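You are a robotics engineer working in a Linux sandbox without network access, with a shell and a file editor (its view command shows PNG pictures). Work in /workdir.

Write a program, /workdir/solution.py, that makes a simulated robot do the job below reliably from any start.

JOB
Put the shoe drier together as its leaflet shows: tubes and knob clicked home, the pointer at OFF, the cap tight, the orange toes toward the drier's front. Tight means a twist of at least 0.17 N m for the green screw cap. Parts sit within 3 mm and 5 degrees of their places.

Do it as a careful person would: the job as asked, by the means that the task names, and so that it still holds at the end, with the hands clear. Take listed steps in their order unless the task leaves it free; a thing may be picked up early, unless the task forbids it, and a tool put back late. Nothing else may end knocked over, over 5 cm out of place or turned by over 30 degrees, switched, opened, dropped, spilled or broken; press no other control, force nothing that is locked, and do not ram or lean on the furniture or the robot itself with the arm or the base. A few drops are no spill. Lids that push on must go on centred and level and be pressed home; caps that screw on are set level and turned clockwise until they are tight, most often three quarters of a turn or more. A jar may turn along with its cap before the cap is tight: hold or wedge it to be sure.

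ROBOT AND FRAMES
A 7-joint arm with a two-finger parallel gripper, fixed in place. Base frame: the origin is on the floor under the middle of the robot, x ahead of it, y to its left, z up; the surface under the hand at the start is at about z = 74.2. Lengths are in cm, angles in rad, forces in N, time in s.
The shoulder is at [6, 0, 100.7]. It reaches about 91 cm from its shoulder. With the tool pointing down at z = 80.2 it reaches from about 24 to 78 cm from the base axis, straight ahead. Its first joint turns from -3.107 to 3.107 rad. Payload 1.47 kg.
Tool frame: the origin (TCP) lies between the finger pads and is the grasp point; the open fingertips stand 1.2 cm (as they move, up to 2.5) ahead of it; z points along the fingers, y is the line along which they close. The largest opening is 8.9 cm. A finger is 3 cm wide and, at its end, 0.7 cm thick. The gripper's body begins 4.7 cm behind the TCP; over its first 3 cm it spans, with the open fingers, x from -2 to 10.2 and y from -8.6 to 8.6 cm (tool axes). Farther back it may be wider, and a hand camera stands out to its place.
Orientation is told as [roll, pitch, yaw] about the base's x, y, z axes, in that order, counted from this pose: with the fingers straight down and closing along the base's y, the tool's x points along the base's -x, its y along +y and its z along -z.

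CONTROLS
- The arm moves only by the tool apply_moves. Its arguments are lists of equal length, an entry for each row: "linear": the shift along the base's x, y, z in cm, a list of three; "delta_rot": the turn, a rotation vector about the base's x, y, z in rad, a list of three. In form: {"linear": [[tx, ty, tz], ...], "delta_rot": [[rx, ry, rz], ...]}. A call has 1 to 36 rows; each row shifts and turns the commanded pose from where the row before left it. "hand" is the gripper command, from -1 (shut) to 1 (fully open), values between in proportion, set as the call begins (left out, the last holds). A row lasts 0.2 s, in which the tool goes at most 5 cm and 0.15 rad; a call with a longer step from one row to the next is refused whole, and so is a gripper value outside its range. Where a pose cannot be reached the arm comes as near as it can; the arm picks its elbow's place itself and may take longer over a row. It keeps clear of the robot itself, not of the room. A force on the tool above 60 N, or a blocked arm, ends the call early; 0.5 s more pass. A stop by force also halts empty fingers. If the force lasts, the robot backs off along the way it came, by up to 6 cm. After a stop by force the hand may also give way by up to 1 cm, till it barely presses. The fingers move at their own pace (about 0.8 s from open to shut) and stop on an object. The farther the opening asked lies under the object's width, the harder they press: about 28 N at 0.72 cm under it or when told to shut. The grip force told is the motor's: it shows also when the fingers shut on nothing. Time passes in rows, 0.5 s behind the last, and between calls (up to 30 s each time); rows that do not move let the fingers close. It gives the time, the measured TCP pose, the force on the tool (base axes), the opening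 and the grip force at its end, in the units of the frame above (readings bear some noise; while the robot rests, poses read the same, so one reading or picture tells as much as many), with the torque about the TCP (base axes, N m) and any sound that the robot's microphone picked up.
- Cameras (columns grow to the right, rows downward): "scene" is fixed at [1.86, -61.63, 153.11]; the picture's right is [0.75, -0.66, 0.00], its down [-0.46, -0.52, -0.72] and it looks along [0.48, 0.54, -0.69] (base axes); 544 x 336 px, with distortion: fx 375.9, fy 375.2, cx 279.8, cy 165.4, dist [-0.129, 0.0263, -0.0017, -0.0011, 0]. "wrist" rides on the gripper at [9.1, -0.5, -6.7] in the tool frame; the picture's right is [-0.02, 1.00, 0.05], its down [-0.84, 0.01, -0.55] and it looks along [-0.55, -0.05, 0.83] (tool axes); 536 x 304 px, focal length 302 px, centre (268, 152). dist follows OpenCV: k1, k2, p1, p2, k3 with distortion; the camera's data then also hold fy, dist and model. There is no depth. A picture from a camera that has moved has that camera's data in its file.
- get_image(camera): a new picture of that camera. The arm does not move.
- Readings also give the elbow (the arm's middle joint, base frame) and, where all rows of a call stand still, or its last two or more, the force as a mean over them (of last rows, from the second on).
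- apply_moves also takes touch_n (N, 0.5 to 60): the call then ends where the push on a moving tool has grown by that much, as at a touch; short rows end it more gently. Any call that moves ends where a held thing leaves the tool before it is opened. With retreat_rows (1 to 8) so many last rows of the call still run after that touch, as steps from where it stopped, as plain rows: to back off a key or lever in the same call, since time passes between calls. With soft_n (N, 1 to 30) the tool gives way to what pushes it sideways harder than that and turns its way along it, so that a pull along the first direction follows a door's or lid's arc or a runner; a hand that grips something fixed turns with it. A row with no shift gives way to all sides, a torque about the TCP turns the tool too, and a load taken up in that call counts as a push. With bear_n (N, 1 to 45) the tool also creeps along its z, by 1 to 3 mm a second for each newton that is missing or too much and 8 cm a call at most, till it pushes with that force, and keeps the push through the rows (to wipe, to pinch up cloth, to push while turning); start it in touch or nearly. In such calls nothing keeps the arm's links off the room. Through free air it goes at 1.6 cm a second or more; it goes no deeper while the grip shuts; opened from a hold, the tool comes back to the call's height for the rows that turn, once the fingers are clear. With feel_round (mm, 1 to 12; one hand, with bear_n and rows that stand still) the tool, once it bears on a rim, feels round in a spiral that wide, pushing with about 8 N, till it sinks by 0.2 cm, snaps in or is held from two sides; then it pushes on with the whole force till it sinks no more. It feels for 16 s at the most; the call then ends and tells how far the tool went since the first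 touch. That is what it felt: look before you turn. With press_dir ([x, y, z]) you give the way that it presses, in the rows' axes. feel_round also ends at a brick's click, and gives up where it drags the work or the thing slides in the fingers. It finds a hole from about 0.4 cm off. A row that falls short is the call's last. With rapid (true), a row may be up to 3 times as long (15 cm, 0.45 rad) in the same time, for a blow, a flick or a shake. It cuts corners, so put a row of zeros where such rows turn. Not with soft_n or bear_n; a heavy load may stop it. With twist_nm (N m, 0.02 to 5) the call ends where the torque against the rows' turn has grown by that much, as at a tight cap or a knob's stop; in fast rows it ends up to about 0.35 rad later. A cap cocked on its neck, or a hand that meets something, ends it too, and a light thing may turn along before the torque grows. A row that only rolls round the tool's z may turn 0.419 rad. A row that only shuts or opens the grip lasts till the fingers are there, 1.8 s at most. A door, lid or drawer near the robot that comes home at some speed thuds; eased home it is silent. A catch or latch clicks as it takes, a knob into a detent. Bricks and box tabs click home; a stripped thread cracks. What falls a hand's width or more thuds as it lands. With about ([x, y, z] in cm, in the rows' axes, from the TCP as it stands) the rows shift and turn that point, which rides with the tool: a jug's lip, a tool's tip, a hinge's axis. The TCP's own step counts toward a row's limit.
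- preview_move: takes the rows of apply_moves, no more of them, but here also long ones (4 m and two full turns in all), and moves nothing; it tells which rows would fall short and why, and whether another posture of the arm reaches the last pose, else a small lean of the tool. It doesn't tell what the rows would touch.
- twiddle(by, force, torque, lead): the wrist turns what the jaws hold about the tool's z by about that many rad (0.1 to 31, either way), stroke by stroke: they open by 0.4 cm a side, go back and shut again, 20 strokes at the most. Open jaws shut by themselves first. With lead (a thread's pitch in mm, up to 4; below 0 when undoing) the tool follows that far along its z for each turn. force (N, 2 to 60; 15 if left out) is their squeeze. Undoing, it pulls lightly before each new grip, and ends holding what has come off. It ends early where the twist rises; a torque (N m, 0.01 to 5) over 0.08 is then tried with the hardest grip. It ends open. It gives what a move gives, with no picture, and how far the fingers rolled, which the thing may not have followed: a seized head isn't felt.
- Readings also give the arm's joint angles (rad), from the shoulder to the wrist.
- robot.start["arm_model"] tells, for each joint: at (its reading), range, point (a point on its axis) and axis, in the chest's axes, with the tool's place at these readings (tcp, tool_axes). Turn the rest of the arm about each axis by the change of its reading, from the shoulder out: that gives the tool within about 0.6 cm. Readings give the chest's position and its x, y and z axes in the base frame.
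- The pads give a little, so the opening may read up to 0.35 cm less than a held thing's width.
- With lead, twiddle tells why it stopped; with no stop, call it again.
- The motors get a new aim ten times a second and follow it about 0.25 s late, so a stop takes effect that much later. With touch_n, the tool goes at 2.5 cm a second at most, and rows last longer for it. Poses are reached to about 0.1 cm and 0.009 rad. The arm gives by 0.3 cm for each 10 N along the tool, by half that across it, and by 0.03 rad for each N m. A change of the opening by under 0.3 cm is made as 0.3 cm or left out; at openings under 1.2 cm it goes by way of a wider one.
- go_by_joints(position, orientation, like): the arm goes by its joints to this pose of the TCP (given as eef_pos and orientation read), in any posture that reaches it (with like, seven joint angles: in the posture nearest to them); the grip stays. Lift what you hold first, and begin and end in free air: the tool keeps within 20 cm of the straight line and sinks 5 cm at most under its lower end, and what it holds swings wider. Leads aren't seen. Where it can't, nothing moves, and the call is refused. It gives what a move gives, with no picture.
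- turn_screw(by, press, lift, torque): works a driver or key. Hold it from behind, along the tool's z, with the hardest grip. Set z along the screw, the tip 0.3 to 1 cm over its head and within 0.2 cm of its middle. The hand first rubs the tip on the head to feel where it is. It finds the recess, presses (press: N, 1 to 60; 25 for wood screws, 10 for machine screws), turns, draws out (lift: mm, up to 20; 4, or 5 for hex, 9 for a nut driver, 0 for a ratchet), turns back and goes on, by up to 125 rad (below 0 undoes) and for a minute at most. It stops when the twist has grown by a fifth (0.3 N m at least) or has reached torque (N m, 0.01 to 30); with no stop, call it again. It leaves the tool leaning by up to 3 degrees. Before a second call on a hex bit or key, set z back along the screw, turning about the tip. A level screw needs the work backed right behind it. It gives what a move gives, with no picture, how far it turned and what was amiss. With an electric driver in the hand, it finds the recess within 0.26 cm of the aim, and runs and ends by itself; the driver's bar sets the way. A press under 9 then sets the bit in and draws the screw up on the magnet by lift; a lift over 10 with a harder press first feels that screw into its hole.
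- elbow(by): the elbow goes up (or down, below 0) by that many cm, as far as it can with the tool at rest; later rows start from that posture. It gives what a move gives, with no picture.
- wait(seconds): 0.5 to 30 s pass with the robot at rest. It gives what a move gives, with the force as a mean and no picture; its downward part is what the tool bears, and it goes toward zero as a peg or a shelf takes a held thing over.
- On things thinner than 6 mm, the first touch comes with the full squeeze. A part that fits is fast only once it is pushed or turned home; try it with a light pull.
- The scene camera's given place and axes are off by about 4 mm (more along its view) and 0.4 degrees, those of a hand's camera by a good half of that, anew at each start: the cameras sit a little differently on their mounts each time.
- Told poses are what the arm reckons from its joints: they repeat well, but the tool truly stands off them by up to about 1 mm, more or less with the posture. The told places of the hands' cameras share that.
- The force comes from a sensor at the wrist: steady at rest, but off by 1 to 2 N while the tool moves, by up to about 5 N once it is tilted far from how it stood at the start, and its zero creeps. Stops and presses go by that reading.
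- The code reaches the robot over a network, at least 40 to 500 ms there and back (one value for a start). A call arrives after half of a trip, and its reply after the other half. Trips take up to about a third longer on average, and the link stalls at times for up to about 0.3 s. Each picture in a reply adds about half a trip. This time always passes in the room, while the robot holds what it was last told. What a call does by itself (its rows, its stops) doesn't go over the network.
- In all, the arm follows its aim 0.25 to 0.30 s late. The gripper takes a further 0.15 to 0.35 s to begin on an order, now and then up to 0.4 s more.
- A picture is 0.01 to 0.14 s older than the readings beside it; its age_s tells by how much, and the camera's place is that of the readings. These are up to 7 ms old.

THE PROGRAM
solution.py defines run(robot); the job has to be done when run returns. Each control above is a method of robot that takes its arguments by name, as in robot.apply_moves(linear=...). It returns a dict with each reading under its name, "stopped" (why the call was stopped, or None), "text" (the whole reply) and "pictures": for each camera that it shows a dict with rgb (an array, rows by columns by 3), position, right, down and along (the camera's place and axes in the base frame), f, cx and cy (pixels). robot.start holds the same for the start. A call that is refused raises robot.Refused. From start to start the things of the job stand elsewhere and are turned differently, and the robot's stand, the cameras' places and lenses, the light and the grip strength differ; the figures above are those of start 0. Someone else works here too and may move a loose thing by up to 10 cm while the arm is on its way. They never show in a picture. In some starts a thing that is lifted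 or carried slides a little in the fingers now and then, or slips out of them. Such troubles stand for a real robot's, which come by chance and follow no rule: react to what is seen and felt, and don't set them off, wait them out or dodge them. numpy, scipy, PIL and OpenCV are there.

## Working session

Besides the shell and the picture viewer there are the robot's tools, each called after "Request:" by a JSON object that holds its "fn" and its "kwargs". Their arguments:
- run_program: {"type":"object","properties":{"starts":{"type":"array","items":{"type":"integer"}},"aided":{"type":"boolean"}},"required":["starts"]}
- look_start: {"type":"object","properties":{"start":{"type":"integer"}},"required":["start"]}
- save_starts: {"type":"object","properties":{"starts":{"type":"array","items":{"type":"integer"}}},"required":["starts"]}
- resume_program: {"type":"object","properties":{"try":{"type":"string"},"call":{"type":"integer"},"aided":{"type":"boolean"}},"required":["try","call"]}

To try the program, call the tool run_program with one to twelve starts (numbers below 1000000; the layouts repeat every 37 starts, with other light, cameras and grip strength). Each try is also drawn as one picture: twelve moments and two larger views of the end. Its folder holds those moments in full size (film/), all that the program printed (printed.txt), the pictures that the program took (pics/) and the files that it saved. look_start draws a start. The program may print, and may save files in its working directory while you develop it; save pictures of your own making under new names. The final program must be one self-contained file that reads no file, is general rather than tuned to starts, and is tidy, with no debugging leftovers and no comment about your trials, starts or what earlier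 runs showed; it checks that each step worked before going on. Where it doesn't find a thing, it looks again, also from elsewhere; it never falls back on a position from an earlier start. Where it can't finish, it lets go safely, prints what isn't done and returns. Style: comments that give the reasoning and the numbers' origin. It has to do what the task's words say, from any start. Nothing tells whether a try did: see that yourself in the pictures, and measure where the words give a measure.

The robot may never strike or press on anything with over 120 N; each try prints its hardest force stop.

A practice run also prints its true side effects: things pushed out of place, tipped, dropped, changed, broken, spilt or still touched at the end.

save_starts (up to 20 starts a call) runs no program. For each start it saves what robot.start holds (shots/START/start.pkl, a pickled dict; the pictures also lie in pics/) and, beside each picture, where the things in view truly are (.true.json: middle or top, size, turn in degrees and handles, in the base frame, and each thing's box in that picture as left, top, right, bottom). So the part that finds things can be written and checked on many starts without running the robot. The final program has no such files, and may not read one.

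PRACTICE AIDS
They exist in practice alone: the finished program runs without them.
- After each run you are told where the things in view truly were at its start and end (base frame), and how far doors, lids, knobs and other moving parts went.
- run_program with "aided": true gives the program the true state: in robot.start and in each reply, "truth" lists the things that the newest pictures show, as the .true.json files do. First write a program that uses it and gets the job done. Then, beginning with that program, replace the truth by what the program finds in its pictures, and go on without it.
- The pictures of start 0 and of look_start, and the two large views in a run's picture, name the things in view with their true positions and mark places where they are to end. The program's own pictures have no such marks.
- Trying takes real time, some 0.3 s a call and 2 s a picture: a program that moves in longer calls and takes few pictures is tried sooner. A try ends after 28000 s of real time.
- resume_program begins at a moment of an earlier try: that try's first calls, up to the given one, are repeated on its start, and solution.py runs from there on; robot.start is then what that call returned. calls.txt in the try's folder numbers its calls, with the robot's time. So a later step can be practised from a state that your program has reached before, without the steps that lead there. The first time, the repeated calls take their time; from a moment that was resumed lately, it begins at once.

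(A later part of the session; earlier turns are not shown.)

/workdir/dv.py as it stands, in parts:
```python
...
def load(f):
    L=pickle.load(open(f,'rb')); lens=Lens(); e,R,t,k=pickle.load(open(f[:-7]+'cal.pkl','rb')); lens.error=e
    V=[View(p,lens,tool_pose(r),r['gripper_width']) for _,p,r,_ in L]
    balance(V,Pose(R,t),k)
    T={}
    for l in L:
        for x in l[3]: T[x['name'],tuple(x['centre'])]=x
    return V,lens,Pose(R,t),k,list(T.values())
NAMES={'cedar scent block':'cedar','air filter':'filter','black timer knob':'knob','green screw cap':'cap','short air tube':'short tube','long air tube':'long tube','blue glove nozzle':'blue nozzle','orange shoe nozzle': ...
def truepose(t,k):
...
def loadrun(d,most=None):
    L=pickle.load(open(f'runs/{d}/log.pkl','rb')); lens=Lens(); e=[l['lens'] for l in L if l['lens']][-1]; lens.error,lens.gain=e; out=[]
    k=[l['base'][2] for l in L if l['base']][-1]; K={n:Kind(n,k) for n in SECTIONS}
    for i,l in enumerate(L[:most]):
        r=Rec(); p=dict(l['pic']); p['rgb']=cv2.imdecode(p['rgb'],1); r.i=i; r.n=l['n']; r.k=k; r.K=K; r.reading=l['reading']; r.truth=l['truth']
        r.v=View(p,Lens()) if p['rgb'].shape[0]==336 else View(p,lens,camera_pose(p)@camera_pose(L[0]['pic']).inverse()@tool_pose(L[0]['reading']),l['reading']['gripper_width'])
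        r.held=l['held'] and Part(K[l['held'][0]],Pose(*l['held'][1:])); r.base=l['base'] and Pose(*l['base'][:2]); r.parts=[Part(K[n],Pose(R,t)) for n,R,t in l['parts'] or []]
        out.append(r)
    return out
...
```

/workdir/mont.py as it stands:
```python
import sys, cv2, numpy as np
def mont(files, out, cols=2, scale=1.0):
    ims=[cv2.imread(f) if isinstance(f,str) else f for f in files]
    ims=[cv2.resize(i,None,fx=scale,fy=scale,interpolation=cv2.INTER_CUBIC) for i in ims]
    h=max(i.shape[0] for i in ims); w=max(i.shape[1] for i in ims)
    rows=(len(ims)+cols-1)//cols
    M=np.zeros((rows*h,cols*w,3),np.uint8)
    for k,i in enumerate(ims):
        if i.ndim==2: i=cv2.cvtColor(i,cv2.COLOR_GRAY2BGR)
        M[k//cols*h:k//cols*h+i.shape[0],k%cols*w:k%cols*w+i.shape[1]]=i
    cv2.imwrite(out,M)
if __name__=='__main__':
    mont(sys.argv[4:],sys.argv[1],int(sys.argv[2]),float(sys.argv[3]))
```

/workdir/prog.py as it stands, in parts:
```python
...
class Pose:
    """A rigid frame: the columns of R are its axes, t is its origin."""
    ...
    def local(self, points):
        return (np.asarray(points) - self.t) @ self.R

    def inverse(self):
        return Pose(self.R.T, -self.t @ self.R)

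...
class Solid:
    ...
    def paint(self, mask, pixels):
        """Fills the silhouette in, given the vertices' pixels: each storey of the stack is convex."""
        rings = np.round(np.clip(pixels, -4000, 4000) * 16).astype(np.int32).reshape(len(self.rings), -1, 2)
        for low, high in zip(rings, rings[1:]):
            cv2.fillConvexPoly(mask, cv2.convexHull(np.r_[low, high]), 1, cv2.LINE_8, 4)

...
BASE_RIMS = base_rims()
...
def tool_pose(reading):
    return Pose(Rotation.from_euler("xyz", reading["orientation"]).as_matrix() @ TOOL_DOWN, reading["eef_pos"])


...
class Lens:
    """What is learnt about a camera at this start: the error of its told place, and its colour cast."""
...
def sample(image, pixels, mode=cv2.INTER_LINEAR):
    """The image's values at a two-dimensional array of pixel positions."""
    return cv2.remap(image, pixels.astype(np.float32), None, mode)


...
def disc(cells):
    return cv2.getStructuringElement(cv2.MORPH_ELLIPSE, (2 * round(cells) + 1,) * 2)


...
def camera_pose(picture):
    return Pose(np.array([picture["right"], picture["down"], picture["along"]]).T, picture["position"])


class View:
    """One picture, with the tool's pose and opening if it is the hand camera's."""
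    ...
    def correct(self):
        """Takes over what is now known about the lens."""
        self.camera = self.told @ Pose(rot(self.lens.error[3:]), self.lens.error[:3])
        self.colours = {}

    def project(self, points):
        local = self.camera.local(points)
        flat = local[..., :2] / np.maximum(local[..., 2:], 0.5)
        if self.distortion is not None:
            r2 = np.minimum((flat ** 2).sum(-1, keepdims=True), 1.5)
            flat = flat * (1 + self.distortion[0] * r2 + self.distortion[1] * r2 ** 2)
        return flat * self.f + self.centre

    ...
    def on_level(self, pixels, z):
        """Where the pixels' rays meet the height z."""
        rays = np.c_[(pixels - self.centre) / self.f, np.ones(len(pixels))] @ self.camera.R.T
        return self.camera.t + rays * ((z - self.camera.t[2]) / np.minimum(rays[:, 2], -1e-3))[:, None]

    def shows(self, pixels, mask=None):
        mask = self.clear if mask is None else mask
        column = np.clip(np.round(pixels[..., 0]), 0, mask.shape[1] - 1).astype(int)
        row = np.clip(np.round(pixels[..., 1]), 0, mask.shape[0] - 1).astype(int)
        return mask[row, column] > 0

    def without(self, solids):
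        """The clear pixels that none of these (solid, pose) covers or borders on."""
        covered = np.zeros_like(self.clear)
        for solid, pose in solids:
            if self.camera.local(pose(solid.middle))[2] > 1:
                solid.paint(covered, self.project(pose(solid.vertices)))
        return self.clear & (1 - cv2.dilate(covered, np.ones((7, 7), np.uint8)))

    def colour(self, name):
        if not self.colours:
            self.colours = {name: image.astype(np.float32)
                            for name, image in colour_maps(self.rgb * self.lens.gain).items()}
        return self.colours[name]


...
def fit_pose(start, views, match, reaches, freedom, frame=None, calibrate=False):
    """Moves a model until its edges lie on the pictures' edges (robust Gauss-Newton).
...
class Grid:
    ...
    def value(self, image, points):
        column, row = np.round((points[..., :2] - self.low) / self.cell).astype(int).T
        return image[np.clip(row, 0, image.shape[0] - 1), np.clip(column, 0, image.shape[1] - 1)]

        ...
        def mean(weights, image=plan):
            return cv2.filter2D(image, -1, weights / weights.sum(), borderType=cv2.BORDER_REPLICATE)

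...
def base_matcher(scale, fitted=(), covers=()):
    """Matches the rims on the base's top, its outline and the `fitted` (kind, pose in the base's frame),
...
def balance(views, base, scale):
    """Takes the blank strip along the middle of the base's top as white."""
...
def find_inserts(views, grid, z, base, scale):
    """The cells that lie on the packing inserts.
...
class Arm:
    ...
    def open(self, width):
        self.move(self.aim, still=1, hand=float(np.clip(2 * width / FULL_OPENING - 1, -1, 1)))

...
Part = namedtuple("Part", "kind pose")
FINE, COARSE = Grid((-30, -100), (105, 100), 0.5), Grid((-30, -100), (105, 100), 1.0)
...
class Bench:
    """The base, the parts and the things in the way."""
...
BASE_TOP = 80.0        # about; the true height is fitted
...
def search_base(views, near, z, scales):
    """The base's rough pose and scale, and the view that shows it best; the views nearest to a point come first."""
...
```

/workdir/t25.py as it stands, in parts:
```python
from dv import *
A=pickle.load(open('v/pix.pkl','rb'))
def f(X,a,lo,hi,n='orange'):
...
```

```bash
cd /workdir && cat runs/046_start214/pics/006_wrist.json; echo; head -30 runs/046_start214/calls.txt | cut -c1-250; cat t72.py; cat dev_sv.py; python3 - <<'E'
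import cv2,glob
from mont import mont
fs=['006','008','010','013','015','017','020','023','025','027','030','032','034','037','039','042','044','047']
ims=[]
for f in fs:
    im=cv2.imread(f'runs/046_start214/pics/{f}_wrist.png'); cv2.putText(im,f,(3,16),0,.6,(0,0,255),2); ims.append(im)
mont(ims,'v/a.png',4,0.75)
E
```

```text
{"position": [77.45, 8.77, 122.02], "right": [0.1264, -0.9919, -0.0], "down": [-0.9919, -0.1264, 0.0002], "along": [-0.0002, -0.0001, -1.0], "f": 241.0, "cx": 268.0, "cy": 152.0, "age_s": 0.035}
1 0.1 s get_image
2 0.5 s get_image
3 2.4 s go_by_joints
4 6.1 s go_by_joints
5 6.3 s get_image
6 7.8 s go_by_joints
7 8.1 s get_image
8 10.3 s go_by_joints
9 10.6 s get_image
10 12.2 s go_by_joints
11 12.4 s get_image
12 14.7 s go_by_joints
13 14.9 s get_image
14 16.9 s go_by_joints
15 17.2 s get_image
16 20.6 s go_by_joints
17 20.9 s get_image
18 23.2 s go_by_joints
19 23.4 s get_image
20 25.9 s go_by_joints
21 26.1 s get_image
22 27.9 s go_by_joints
23 28.1 s get_image
24 29.8 s go_by_joints
25 30.1 s get_image
26 32.4 s go_by_joints
27 32.7 s get_image
28 34.5 s go_by_joints
29 34.7 s get_image
30 37.3 s go_by_joints
# finding against the truth on survey-only runs
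from dv import *
import prog
from multiprocessing import Pool
def truths(d,R):
    T={}
    for x in [t for r in R for t in r.truth or []]+[t for f in glob.glob('shots/%s/pics/*.true.json'%d.split('start')[1]) for t in json.load(open(f))['things']]:
        if not any(n==x['name'] and norm(np.subtract(c,x['centre']))<1 for n,c in T): T[x['name'],tuple(x['centre'])]=x
    return list(T.values())
def setup(d):
    R=loadrun(d,42); r=next(r for r in R if r.base); n=next((i for i,x in enumerate(R) if x.parts),len(R))
    V=[x.v for x in R[1:n] if x.v.tool is not None]; first=len([x for x in R[1:r.i] if x.v.tool is not None])
    return Bench(r.base,r.k),V,first,truths(d,R[:n])
def one(d):
    b,V,first,T=setup(d); N=[]; prog.note=lambda *w: N.append(w); t=time.process_time(); out=[]
    if not b.find_parts(V[:first],STEPS,set()): out.append('WIDER'); b.find_parts(V,STEPS,set())
    t=time.process_time()-t; sc=[w[1] for w in N if w[0]=='scores'][-1]
    for x in T:
        if x['name']=='packing insert':
            P=Pose(rot_z(np.radians(x['yaw'])),x['centre'])(np.array([(a,c,0) for a in np.linspace(-.46,.46,15) for c in np.linspace(-.46,.46,15)])*x['size'])
            c=FINE.value(b.inserts,P).mean()
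            if c<.93: out.append('insert%.2f'%c)
        if x['name'] in NAMES:
            n=NAMES[x['name']]; p=truepose(x,b.scale); e,s=min(((norm(q.t-p.t),s) for (k,q),s in zip(b.loose,sc) if k.name==n),default=(99,0))
            if e>.4: out.append('MISS %s %.1f/%.2f'%(n,e,s))
            elif s<SURE: out.append('%s %.2f'%(n,s))
    return d,'area %.2f'%(b.inserts.sum()*.25/(2*21*28*b.scale**2)),'cpu%d'%t,', '.join(out)
if __name__=='__main__':
    D=[d[5:] for p in sys.argv[1:] for d in sorted(glob.glob('runs/%s*'%p))]
    with Pool(2) as p:
        for o in p.imap(one,D): print(*o,flush=True)

def _work(self):
    self.bench, views = find_base(self.arm)
    survey(self.arm, azimuth(self.bench.base.t), WIDER_RINGS)
Job.work = _work
_run = lambda robot: Job(robot).work()
```

View /workdir/v/a.png

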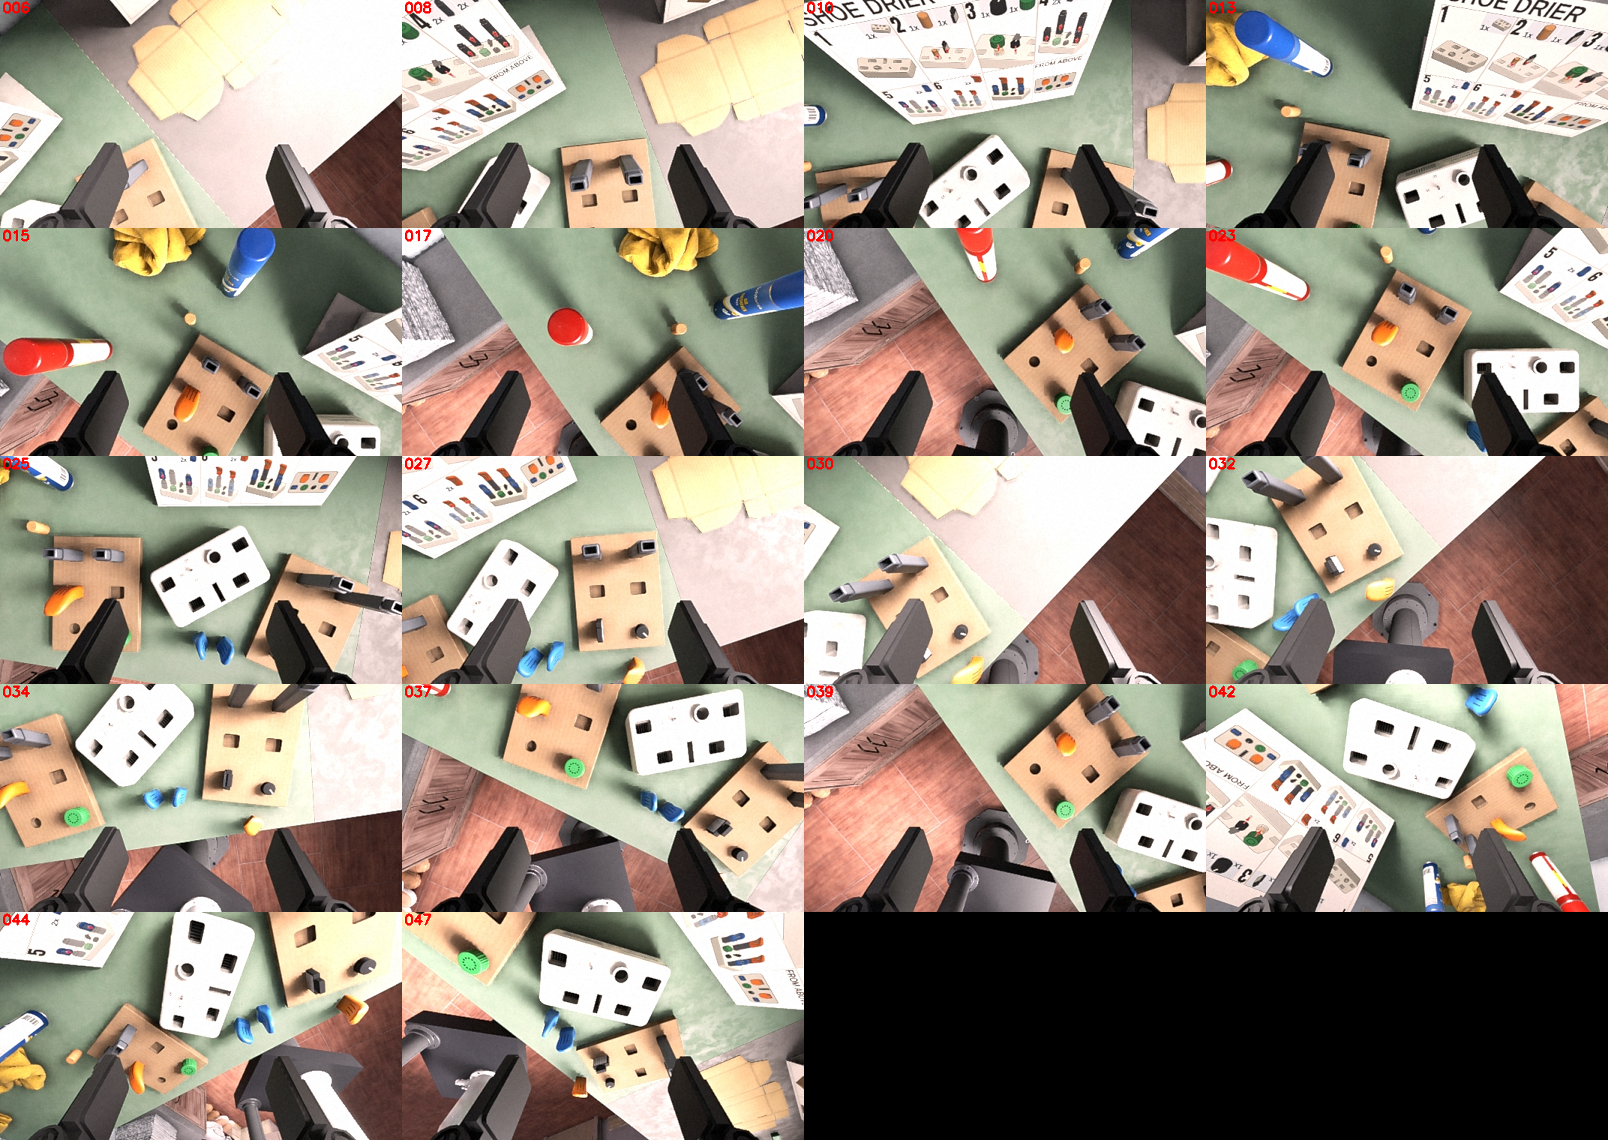

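Request:
{"fn": "save_starts", "kwargs": {"starts": [214]}}

```text
shots/214: start.pkl, pics/000_scene.true.json, pics/000_wrist.true.json
```

```bash
cd /workdir && ls; ls runs | sed 's/_start.*//' | uniq -c | tr '\n' ';'; df -h . | tail -1
```

```text
__pycache__
b1.py
b2.py
ba.py
base9.pkl
build.sh
clean_033.py
clean_044.py
clean_046.py
dev.py
dev_lay.py
dev_mv.py
dev_sv.py
dev_up.py
dv.py
e.py
e1.py
e10.py
e11.py
e12.py
e13.py
e14.py
e15.py
e2.py
e3.py
e4.py
e5.py
e6.py
e7.py
e8.py
e9.py
e_.py
ed.py
exp1.py
kin0.py
lay.py
lf.py
lf2.py
lib0.py
mont.py
nt.sh
pics
pk.py
prog.py
prog_old.py
runs
sh1.py
shots
shp.py
solution.py
src
st.py
start0
survey_collect.py
t1.py
t10.py
t11.py
t12.py
t13.py
t14.py
t15.py
t16.py
t17.py
t18.py
t19.py
t2.py
t20.py
t21.py
t22.py
t23.py
t24.py
t25.py
t26.py
t27.py
t28.py
t29.py
t3.py
t30.py
t31.py
t32.py
t33.py
t34.py
t35.py
t36.py
t37.py
t38.py
t39.py
t4.py
t40.py
t41.py
t42.py
t43.py
t44.py
t45.py
t46.py
t47.py
t48.py
t49.py
t5.py
t50.py
t51.py
t52.py
t53.py
t6.py
t60.py
t61.py
t62.py
t63.py
t64.py
t65.py
t66.py
t67.py
t68.py
t7.py
t70.py
t71.py
t72.py
t73.py
t74.py
t75.py
t76.py
t8.py
t9.py
tab.py
tr.sh
unused.py
v
x1.py
x2.py
x3.py
x4.py
      1 002;      1 004;      1 005;      1 006;     12 007;      4 008;      4 009;      4 010;     10 011;      8 012;      5 013;     12 014;      7 015;      5 016;      4 017;     12 018;     12 019;      1 020;      1 021;     12 022;      1 023;      1 024;      1 025;      1 026;      1 027;     12 028;      4 029;      4 030;     12 031;     12 032;     12 033;      4 034;     12 043;      6 044;     12 045;     12 046;/dev/vda        252G   13G   69G  16% /
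```

```bash
cd /workdir && cat > cl.py <<'E'
# loader for clean runs (pics + json); tool pose from a generic mount
from dv import *
import os
_s=pickle.load(open('shots/214/start.pkl','rb')); MOUNT=tool_pose(_s).inverse()@camera_pose(_s['pictures']['wrist'])
def numbers(d): return sorted(int(os.path.basename(f).split('_')[0]) for f in glob.glob(f'runs/{d}/pics/*_wrist.png'))
def pic(d,n,cam='wrist'):
    f=f'runs/{d}/pics/{n:03d}_{cam}'; p=json.load(open(f+'.json')); p['rgb']=cv2.imread(f+'.png')[...,::-1].copy(); return p
def view(d,n,lens,opening=8.88):
    p=pic(d,n); v=View(p,lens,camera_pose(p)@MOUNT.inverse(),opening); v.n=n; return v
def start(d):
    lens=Lens(); N=[n for n in numbers(d) if n>1]; V=[]
    for n in N[:19]:
        v=view(d,n,lens)
        if v.camera.t[2]<110: break
        V.append(v)
    c=f'runs/{d}/cal2.pkl'
    if not os.path.exists(f'v/cal_{d}.pkl'):
        guess=np.mean([v.tool.t for v in V[-4:]],0)
        pose,scale,v=search_base(V,guess,BASE_TOP,(0.94,1.0,1.06)); freedom=(2,2,2,0,0,.1)
        fit=fit_pose(pose,[v],base_matcher(scale),(8,5,3),freedom)
        showing=[v for v in V if v.shows(v.project(fit.pose(BASE_RIMS[0]*scale))).mean()>0.6]
        for reaches in ((12,10,8,6,4,3),(6,4,3,2),(2,1.5,1.5)):
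            fit=fit_pose(fit.pose,showing,base_matcher(scale),reaches,freedom,calibrate=True); scale*=fit.growth
        pickle.dump((lens.error,fit.pose.R,fit.pose.t,scale,fit.support),open(f'v/cal_{d}.pkl','wb'))
    lens.error,R,t,scale,s=pickle.load(open(f'v/cal_{d}.pkl','rb'))
    for v in V: v.correct()
    balance(V,Pose(R,t),scale)
    return Bench(Pose(R,t),scale),V,lens,s
E
cat > t80.py <<'E'
from cl import *
import prog
d='046_start214'; b,V,lens,s=start(d); print(b.base.t,b.scale,s,lens.gain)
strip=b.base(b.scale*np.array([(x,y,0) for x in range(-10,11) for y in (.3,1.2)]))
for v in V:
    if v.shows(v.project(strip)).mean()>.8: print(v.n,np.median(sample(v.rgb,v.project(strip)[None])[0],axis=0))
ims=[]
for v in V[4:14]:
    ims+= [v.raw[...,::-1].copy(), cv2.cvtColor(np.uint8(255*v.colour('orange')),cv2.COLOR_GRAY2BGR)]
mont(ims,'v/a.png',4,.7)
E
OMP_NUM_THREADS=1 python3 t80.py
```

```text
[36.988 44.423 80.641] 1.029029994629459 0.9282178217821783 [1. 1. 1.]
10 [254.703 254.397 251.875]
25 [254.663 254.705 254.73 ]
32 [254.459 254.375 254.539]
34 [254.745 254.502 254.631]
37 [254.427 254.386 254.251]
39 [254.229 254.417 254.25 ]
42 [254.56  254.583 254.755]
44 [254.838 254.702 254.859]
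47 [254.957 254.904 254.816]
49 [254.604 254.562 254.699]
```

View /workdir/v/a.png

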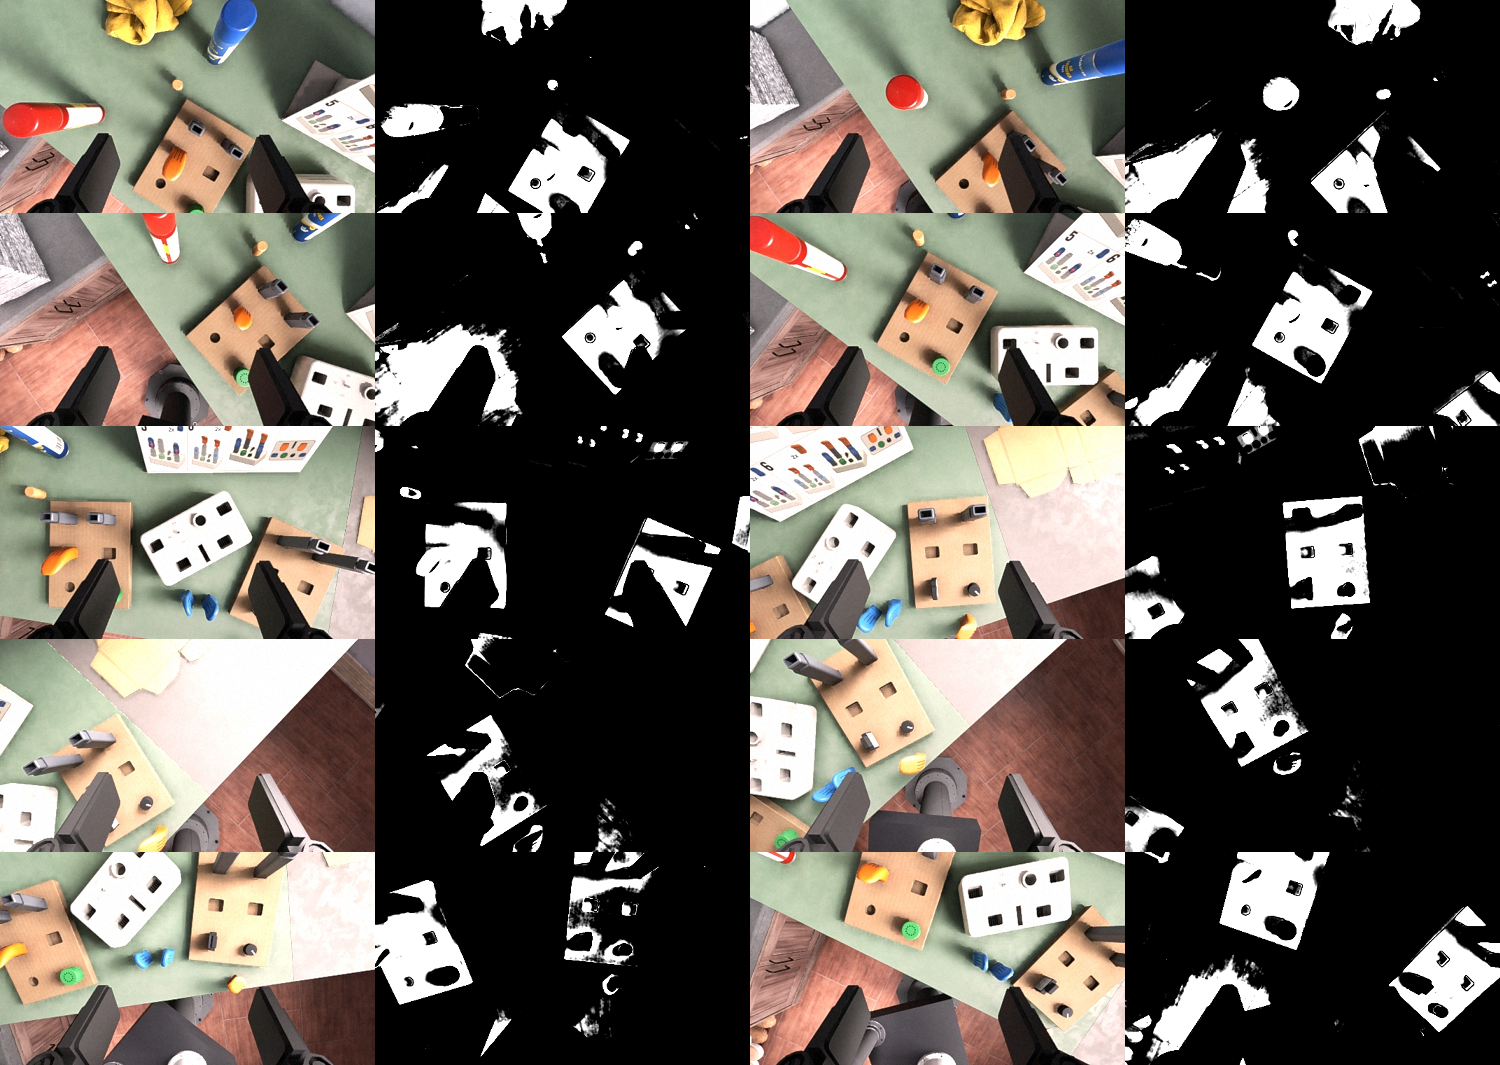

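```bash
cd /workdir; cat > t81.py <<'E'
# labelled pixels from all surveys
from cl import *
from multiprocessing import Pool
D=[d[5:] for p in '018 019 022 028 031 032 033 034 043 044 045 046'.split() for d in sorted(glob.glob('runs/%s*'%p))]
def layouts():
    if os.path.exists('v/layouts.pkl'): return pickle.load(open('v/layouts.pkl','rb'))
    out={}
    for d in D:
        k=int(d.split('start')[1])%37
        if k in out or not os.path.exists(f'runs/{d}/log.pkl'): continue
        L=pickle.load(open(f'runs/{d}/log.pkl','rb')); p=next((l['parts'] for l in L if l['parts']),None)
        if p and len(p)==12 and all(R[2,2]>.999 for _,R,_ in p): out[k]=p
    pickle.dump(out,open('v/layouts.pkl','wb')); return out
LAY=layouts()
def survey_of(d):
    if os.path.exists(f'runs/{d}/log.pkl'):
        R=loadrun(d,42); r=next(r for r in R if r.base); V=[x.v for x in R[1:r.i] if x.v.tool is not None]
        b=Bench(r.base,r.k); balance(V,b.base,b.scale); return b,V
    return start(d)[:2]
def one(d):
    try:
        b,V=survey_of(d)
    except Exception as e: return d,repr(e)
    rng=np.random.default_rng(0); parts=[Part(b.kinds[n],Pose(R,t)) for n,R,t in LAY[int(d.split('start')[1])%37]]
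    ins=cv2.erode(find_inserts(V,FINE,b.insert_top,b.base,b.scale),disc(3)); out={}
    for i,v in enumerate(V):
        def add(n,m,k=150):
            px=v.raw[m>0]
            if len(px): out.setdefault(n,[]).append(np.c_[px[rng.permutation(len(px))[:k]],np.full(min(k,len(px)),i)].astype(np.uint8))
        for p in parts:
            kind=b.packed[p.kind.name] if p.pose.t[2]>b.table+.4 else p.kind
            if v.camera.local(p.pose.t)[2]<10: continue
            m=np.zeros_like(v.clear); kind.paint(m,v.project(p.pose(kind.vertices)))
            add(p.kind.name,cv2.erode(m,disc(2))&v.without([q for q in parts if q is not p]+[(b.body,b.base)]))
        free=v.without(parts+[(b.body,b.base)]); g=v.on_level(np.argwhere(v.grey>=0)[:,::-1],b.insert_top)
        add('card',free&FINE.value(ins,g).reshape(free.shape),300)
        loc=b.base.local(v.on_level(np.argwhere(v.grey>=0)[:,::-1],b.table))[:,:2]/b.scale
        near=((np.abs(loc)<[15,10]).all(1)).reshape(free.shape)
        add('mat',free&near&(1-FINE.value(cv2.dilate(ins,disc(8)),g).reshape(free.shape)))
        loc=b.base.local(v.on_level(np.argwhere(v.grey>=0)[:,::-1],b.base.t[2]))[:,:2]/b.scale
        add('top',v.without(parts)&((np.abs(loc-[0,.75])<[10,.5]).all(1)).reshape(free.shape))
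        m=np.zeros_like(v.clear); b.body.paint(m,v.project(b.base(b.body.vertices)))
        add('side',v.without(parts)&cv2.erode(m,disc(2))&((np.abs(loc)>[12.3,7.3]).any(1)).reshape(free.shape))
    return d,dict(gain=V[0].lens.gain,mean=[v.rgb.mean() for v in V],px={k:np.concatenate(x) for k,x in out.items()})
if __name__=='__main__':
    print(len(LAY)); res={}
    with Pool(2) as p:
        for d,o in p.imap(one,D):
            if isinstance(o,str): print(d,o,flush=True)
            else: res[d]=o
    pickle.dump(res,open('v/pix.pkl','wb')); print(len(res))
E
export OMP_NUM_THREADS=1; time timeout 570 python3 t81.py
```

```text
37
130
real	5m7.158s
user	9m3.994s
sys	0m40.755s
```

```bash
cd /workdir && cat > t82.py <<'E'
from dv import *
res=pickle.load(open('v/pix.pkl','rb'))
def lr(p): p=p[:,:3].astype(float)+8; return np.c_[np.log(p[:,0]/p[:,1]),np.log(p[:,2]/p[:,1])]
rows=[]
for d,o in res.items():
    px=o['px']; top=px['top'][:,:3]
    def med(n,lo=30,hi=200):
        p=px[n]; p=p[(p[:,:3].max(1)<hi)&(p[:,:3].max(1)>lo)]
        return np.median(lr(p),0) if len(p)>20 else np.full(2,np.nan)
    g=o['gain']
    rows.append((d,(top.max(1)>245).mean(),np.mean(o['mean']),-np.log(g[[0,2]]/g[1]),med('side'),med('mat'),med('card'),med('orange nozzle'),med('long tube')))
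for r in sorted(rows,key=lambda r:-r[1])[::2]: print(r[0][4:].replace('start','').rjust(4),'%.2f %3d'%r[1:3],*['(%5.2f %5.2f)'%tuple(x) for x in r[3:]])
E
python3 t82.py; python3 -c "import matplotlib" 
```

```text
 214 1.00 158 ( 0.00  0.00) ( 0.09 -0.13) (-0.09 -0.18) ( 0.27 -0.24) ( 0.68 -0.78) ( 0.09 -0.05)
 201 0.72 129 (-0.01  0.05) (-0.04 -0.04) (-0.26 -0.07) ( 0.17 -0.19) ( 0.77 -0.86) (-0.04  0.11)
 116 0.38 130 ( 0.01 -0.01) (-0.01 -0.06) (-0.23 -0.11) ( 0.16 -0.24) ( 0.71 -1.12) (-0.04  0.04)
 191 0.27 133 ( 0.06  0.06) ( 0.01 -0.13) (-0.11 -0.08) ( 0.17 -0.26) ( 0.62 -1.05) ( 0.03  0.02)
 191 0.20 131 ( 0.06  0.06) ( 0.01 -0.13) (-0.11 -0.08) ( 0.17 -0.26) ( 0.61 -1.08) ( 0.02  0.03)
 167 0.13 132 (-0.01  0.05) (-0.04  0.00) (-0.18 -0.06) ( 0.09 -0.15) ( 0.54 -0.65) (-0.07  0.09)
 123 0.11 123 (-0.02  0.01) (-0.06 -0.02) (-0.22 -0.08) ( 0.12 -0.21) ( 0.68 -0.78) (-0.07  0.07)
 169 0.07 115 (-0.03 -0.08) (-0.03 -0.10) (-0.19 -0.14) ( 0.13 -0.31) ( 0.61 -1.00) (-0.03 -0.05)
1013 0.05 107 ( 0.04 -0.01) ( 0.02 -0.05) (-0.17 -0.23) ( 0.19 -0.25) ( 0.72 -0.67) ( 0.03  0.01)
 184 0.04 122 (-0.03 -0.02) (-0.06 -0.10) (-0.23 -0.06) ( 0.08 -0.21) ( 0.53 -0.83) (-0.11  0.07)
 215 0.02 120 (-0.03  0.02) (-0.06 -0.03) (-0.35 -0.09) ( 0.12 -0.14) ( 0.69 -0.63) (-0.11  0.11)
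 175 0.01 130 (-0.03 -0.09) (-0.05 -0.15) (-0.23 -0.31) ( 0.07 -0.27) ( 0.54 -0.69) (-0.06 -0.04)
 204 0.01 118 (-0.12 -0.01) (-0.19  0.02) (-0.39 -0.11) (-0.01 -0.21) ( 0.49 -0.90) (-0.17  0.08)
 135 0.01 134 ( 0.06 -0.03) ( 0.01 -0.07) (-0.16 -0.12) ( 0.16 -0.23) ( 0.62 -0.72) ( 0.00  0.04)
 162 0.00 135 (-0.12  0.05) (-0.14  0.02) (-0.33 -0.08) (-0.01 -0.10) ( 0.54 -0.63) (-0.16  0.15)
 111 0.00  95 (-0.04 -0.08) (-0.08 -0.12) (-0.35 -0.29) ( 0.14 -0.27) ( 0.79 -0.72) (-0.12  0.03)
 113 0.00 101 (-0.02  0.01) (-0.02 -0.03) (-0.25 -0.24) ( 0.13 -0.20) ( 0.61 -0.69) (-0.06  0.06)
 115 0.00 106 ( 0.00 -0.07) (-0.02 -0.13) (-0.23 -0.23) ( 0.18 -0.29) ( 0.71 -1.12) ( 0.00 -0.03)
 120 0.00 110 (-0.09  0.05) (-0.11 -0.01) (-0.28 -0.06) ( 0.07 -0.12) ( 0.64 -0.49) (-0.15  0.13)
 124 0.00  78 ( 0.01 -0.02) (-0.02 -0.08) (-0.27 -0.16) ( 0.17 -0.32) ( 0.77 -0.80) (-0.05  0.03)
 126 0.00 111 ( 0.06  0.01) ( 0.03 -0.03) (-0.14 -0.09) ( 0.18 -0.20) ( 0.71 -0.86) ( 0.04  0.06)
 128 0.00 109 (-0.11 -0.08) (-0.15 -0.10) (-0.33 -0.26) ( 0.02 -0.26) ( 0.56 -0.92) (-0.18  0.02)
 130 0.00  98 (-0.03 -0.00) (-0.05 -0.03) (-0.19 -0.14) ( 0.14 -0.21) ( 0.70 -0.73) (-0.06  0.06)
 132 0.00 100 ( 0.03 -0.07) ( 0.02 -0.08) (-0.15 -0.22) ( 0.23 -0.25) ( 0.69 -0.67) ( 0.00 -0.02)
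 134 0.00  92 (-0.08 -0.03) (-0.11 -0.04) (-0.30 -0.07) ( 0.10 -0.25) ( 0.68 -0.90) (-0.17  0.05)
 131 0.00 102 ( 0.03  0.05) ( 0.01  0.02) (-0.21 -0.09) ( 0.20 -0.20) ( 0.71 -0.89) (-0.02  0.07)
 137 0.00  97 (-0.01  0.00) (-0.01 -0.01) (-0.22 -0.12) ( 0.15 -0.19) ( 0.58 -0.63) (-0.04  0.06)
 139 0.00  99 (-0.01 -0.07) (-0.04 -0.13) (-0.16 -0.24) ( 0.15 -0.29) ( 0.71 -0.75) (-0.06  0.01)
 142 0.00  95 ( 0.10 -0.00) ( 0.03 -0.05) (-0.15 -0.10) ( 0.25 -0.21) ( 0.77 -0.67) ( 0.04  0.05)
 144 0.00  93 (-0.09 -0.05) (-0.11 -0.06) (-0.28 -0.10) ( 0.05 -0.27) ( 0.49 -0.99) (-0.13  0.05)
 146 0.00 103 ( 0.02  0.03) (-0.02 -0.02) (-0.26 -0.08) ( 0.16 -0.18) ( 0.74 -0.78) (-0.05  0.09)
 148 0.00 106 ( 0.01 -0.10) ( 0.00 -0.16) (-0.15 -0.31) ( 0.20 -0.31) ( 0.80 -0.72) ( 0.04 -0.05)
 150 0.00  99 ( 0.00 -0.01) (-0.01 -0.03) (-0.24 -0.09) ( 0.16 -0.18) ( 0.68 -0.68) (-0.05  0.08)
 153 0.00 102 (-0.01 -0.04) (-0.03 -0.07) (-0.22 -0.09) ( 0.13 -0.25) ( 0.68 -0.91) (-0.07  0.00)
 156 0.00 103 (-0.05 -0.01) (-0.08 -0.02) (-0.34 -0.12) ( 0.10 -0.21) ( 0.67 -0.66) (-0.11  0.11)
 158 0.00 104 (-0.05  0.01) (-0.06 -0.03) (-0.23 -0.09) ( 0.09 -0.19) ( 0.59 -0.57) (-0.08  0.06)
 160 0.00  94 ( 0.04  0.03) ( 0.02 -0.02) (-0.19 -0.17) ( 0.20 -0.26) ( 0.68 -0.83) ( 0.00  0.08)
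 163 0.00 111 ( 0.02 -0.06) (-0.03 -0.10) (-0.25 -0.25) ( 0.15 -0.28) ( 0.71 -0.62) (-0.06  0.03)
 166 0.00  84 (-0.10 -0.03) (-0.13 -0.05) (-0.30 -0.16) ( 0.04 -0.26) ( 0.52 -0.63) (-0.12  0.06)
 170 0.00 104 (-0.09  0.03) (-0.12 -0.06) (-0.33 -0.17) ( 0.05 -0.19) ( 0.52 -0.67) (-0.13  0.10)
 172 0.00 127 ( 0.08  0.03) ( 0.06 -0.02) (-0.18 -0.18) ( 0.25 -0.25) ( 0.72 -1.36) ( 0.04  0.09)
 174 0.00  81 (-0.05  0.08) (-0.06  0.04) (-0.25 -0.02) ( 0.09 -0.19) ( 0.59 -0.88) (-0.09  0.14)
 177 0.00 111 (-0.09 -0.01) (-0.10 -0.05) (-0.37 -0.15) ( 0.05 -0.27) ( 0.57 -1.28) (-0.14  0.04)
 180 0.00  85 ( 0.00 -0.02) (-0.01 -0.08) (-0.21 -0.12) ( 0.20 -0.29) ( 0.74 -1.31) (-0.04  0.04)
 182 0.00  93 (-0.06  0.01) (-0.08 -0.01) (-0.22 -0.07) ( 0.08 -0.21) ( 0.44 -0.76) (-0.10  0.08)
 185 0.00 106 (-0.03 -0.00) (-0.08 -0.04) (-0.36 -0.23) ( 0.13 -0.25) ( 0.70 -0.69) (-0.12  0.10)
 187 0.00 119 ( 0.07  0.01) ( 0.06 -0.06) (-0.10 -0.16) ( 0.21 -0.29) ( 0.70 -0.63) ( 0.04  0.04)
 189 0.00  98 ( 0.04  0.00) (-0.01 -0.01) (-0.25 -0.18) ( 0.19 -0.20) ( 0.73 -0.83) (-0.02  0.10)
 192 0.00  79 ( 0.06 -0.11) ( 0.00 -0.11) (-0.16 -0.20) ( 0.16 -0.27) ( 0.59 -0.45) ( 0.00 -0.04)
 188 0.00 119 (-0.05 -0.03) (-0.09 -0.04) (-0.22 -0.09) ( 0.08 -0.22) ( 0.42 -0.73) (-0.11  0.06)
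1011 0.00  75 (-0.02  0.02) (-0.04 -0.02) (-0.24 -0.21) ( 0.15 -0.21) ( 0.61 -0.69) (-0.07  0.10)
1051 0.00 105 ( 0.01 -0.07) (-0.03 -0.13) (-0.22 -0.13) ( 0.13 -0.25) ( 0.55 -0.71) (-0.05  0.01)
1076 0.00  67 ( 0.07 -0.05) ( 0.01 -0.10) (-0.19 -0.26) ( 0.26 -0.29) ( 0.77 -0.79) ( 0.04  0.02)
1100 0.00 103 ( 0.04  0.02) ( 0.00 -0.04) (-0.28 -0.12) ( 0.17 -0.21) ( 0.66 -1.15) (-0.03  0.12)
1147 0.00 105 (-0.02  0.04) ( 0.00 -0.07) (-0.31 -0.11) ( 0.09 -0.12) ( 0.64 -0.83) (-0.08  0.11)
1008 0.00  86 (-0.05 -0.03) (-0.07 -0.07) (-0.27 -0.25) ( 0.12 -0.27) ( 0.74 -0.82) (-0.08  0.05)
1087 0.00 108 ( 0.02  0.05) ( 0.00  0.02) (-0.21 -0.12) ( 0.17 -0.13) ( 0.76 -0.57) (-0.02  0.11)
 193 0.00  96 ( 0.02  0.01) (-0.01  0.01) (-0.25 -0.14) ( 0.15 -0.18) ( 0.63 -0.98) (-0.03  0.12)
 196 0.00  89 ( 0.01  0.02) (-0.02  0.00) (-0.23 -0.16) ( 0.16 -0.18) ( 0.66 -0.41) (-0.03  0.08)
 198 0.00 114 ( 0.02 -0.00) (-0.02 -0.02) (-0.21 -0.04) ( 0.16 -0.25) ( 0.69 -0.86) (-0.05  0.09)
 202 0.00  83 (-0.09 -0.05) (-0.13 -0.06) (-0.33 -0.29) ( 0.08 -0.28) ( 0.59 -0.73) (-0.14  0.05)
 206 0.00 106 (-0.04  0.06) (-0.07  0.04) (-0.22 -0.09) ( 0.11 -0.11) ( 0.59 -0.66) (-0.08  0.11)
 208 0.00  95 (-0.00 -0.01) (-0.05 -0.03) (-0.20 -0.10) ( 0.13 -0.16) ( 0.64 -0.56) (-0.07  0.07)
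 210 0.00 105 (-0.06  0.06) (-0.09  0.03) (-0.38 -0.10) ( 0.09 -0.17) ( 0.56 -1.34) (-0.11  0.12)
 213 0.00 101 (-0.08 -0.11) (-0.08 -0.18) (-0.25 -0.23) ( 0.09 -0.34) ( 0.55 -0.82) (-0.07 -0.07)Traceback (most recent call last):
  File "<string>", line 1, in <module>
    import matplotlib
ModuleNotFoundError: No module named 'matplotlib'
```

```bash
cd /workdir && cat > t83.py <<'E'
from dv import *
res=pickle.load(open('v/pix.pkl','rb'))
def plot(d,i,j):
    im=np.zeros((256,256,3),np.uint8); cv2.line(im,(0,255),(255,0),(60,60,60),1)
    for n,c in (('card',(0,200,200)),('top',(255,255,255)),('mat',(0,160,0)),('cedar',(200,0,200)),('orange nozzle',(0,80,255)),('blue nozzle',(255,100,0))):
        p=res[d]['px'][n]; im[255-p[:,j],p[:,i]]=c
    im=cv2.resize(im,None,fx=1.5,fy=1.5,interpolation=cv2.INTER_NEAREST); cv2.putText(im,d[9:]+' '+'RGB'[j]+' over '+'RGB'[i],(3,14),0,.5,(255,255,255),1); return im
ims=[plot(d,*ij) for d in sys.argv[1:] for ij in ((0,1),(1,2))]
mont(ims,'v/a.png',4,1.0)
E
python3 t83.py 046_start214 045_start201 018_start116 044_start191 044_start192 031_start162
```

```text
(no output)
```

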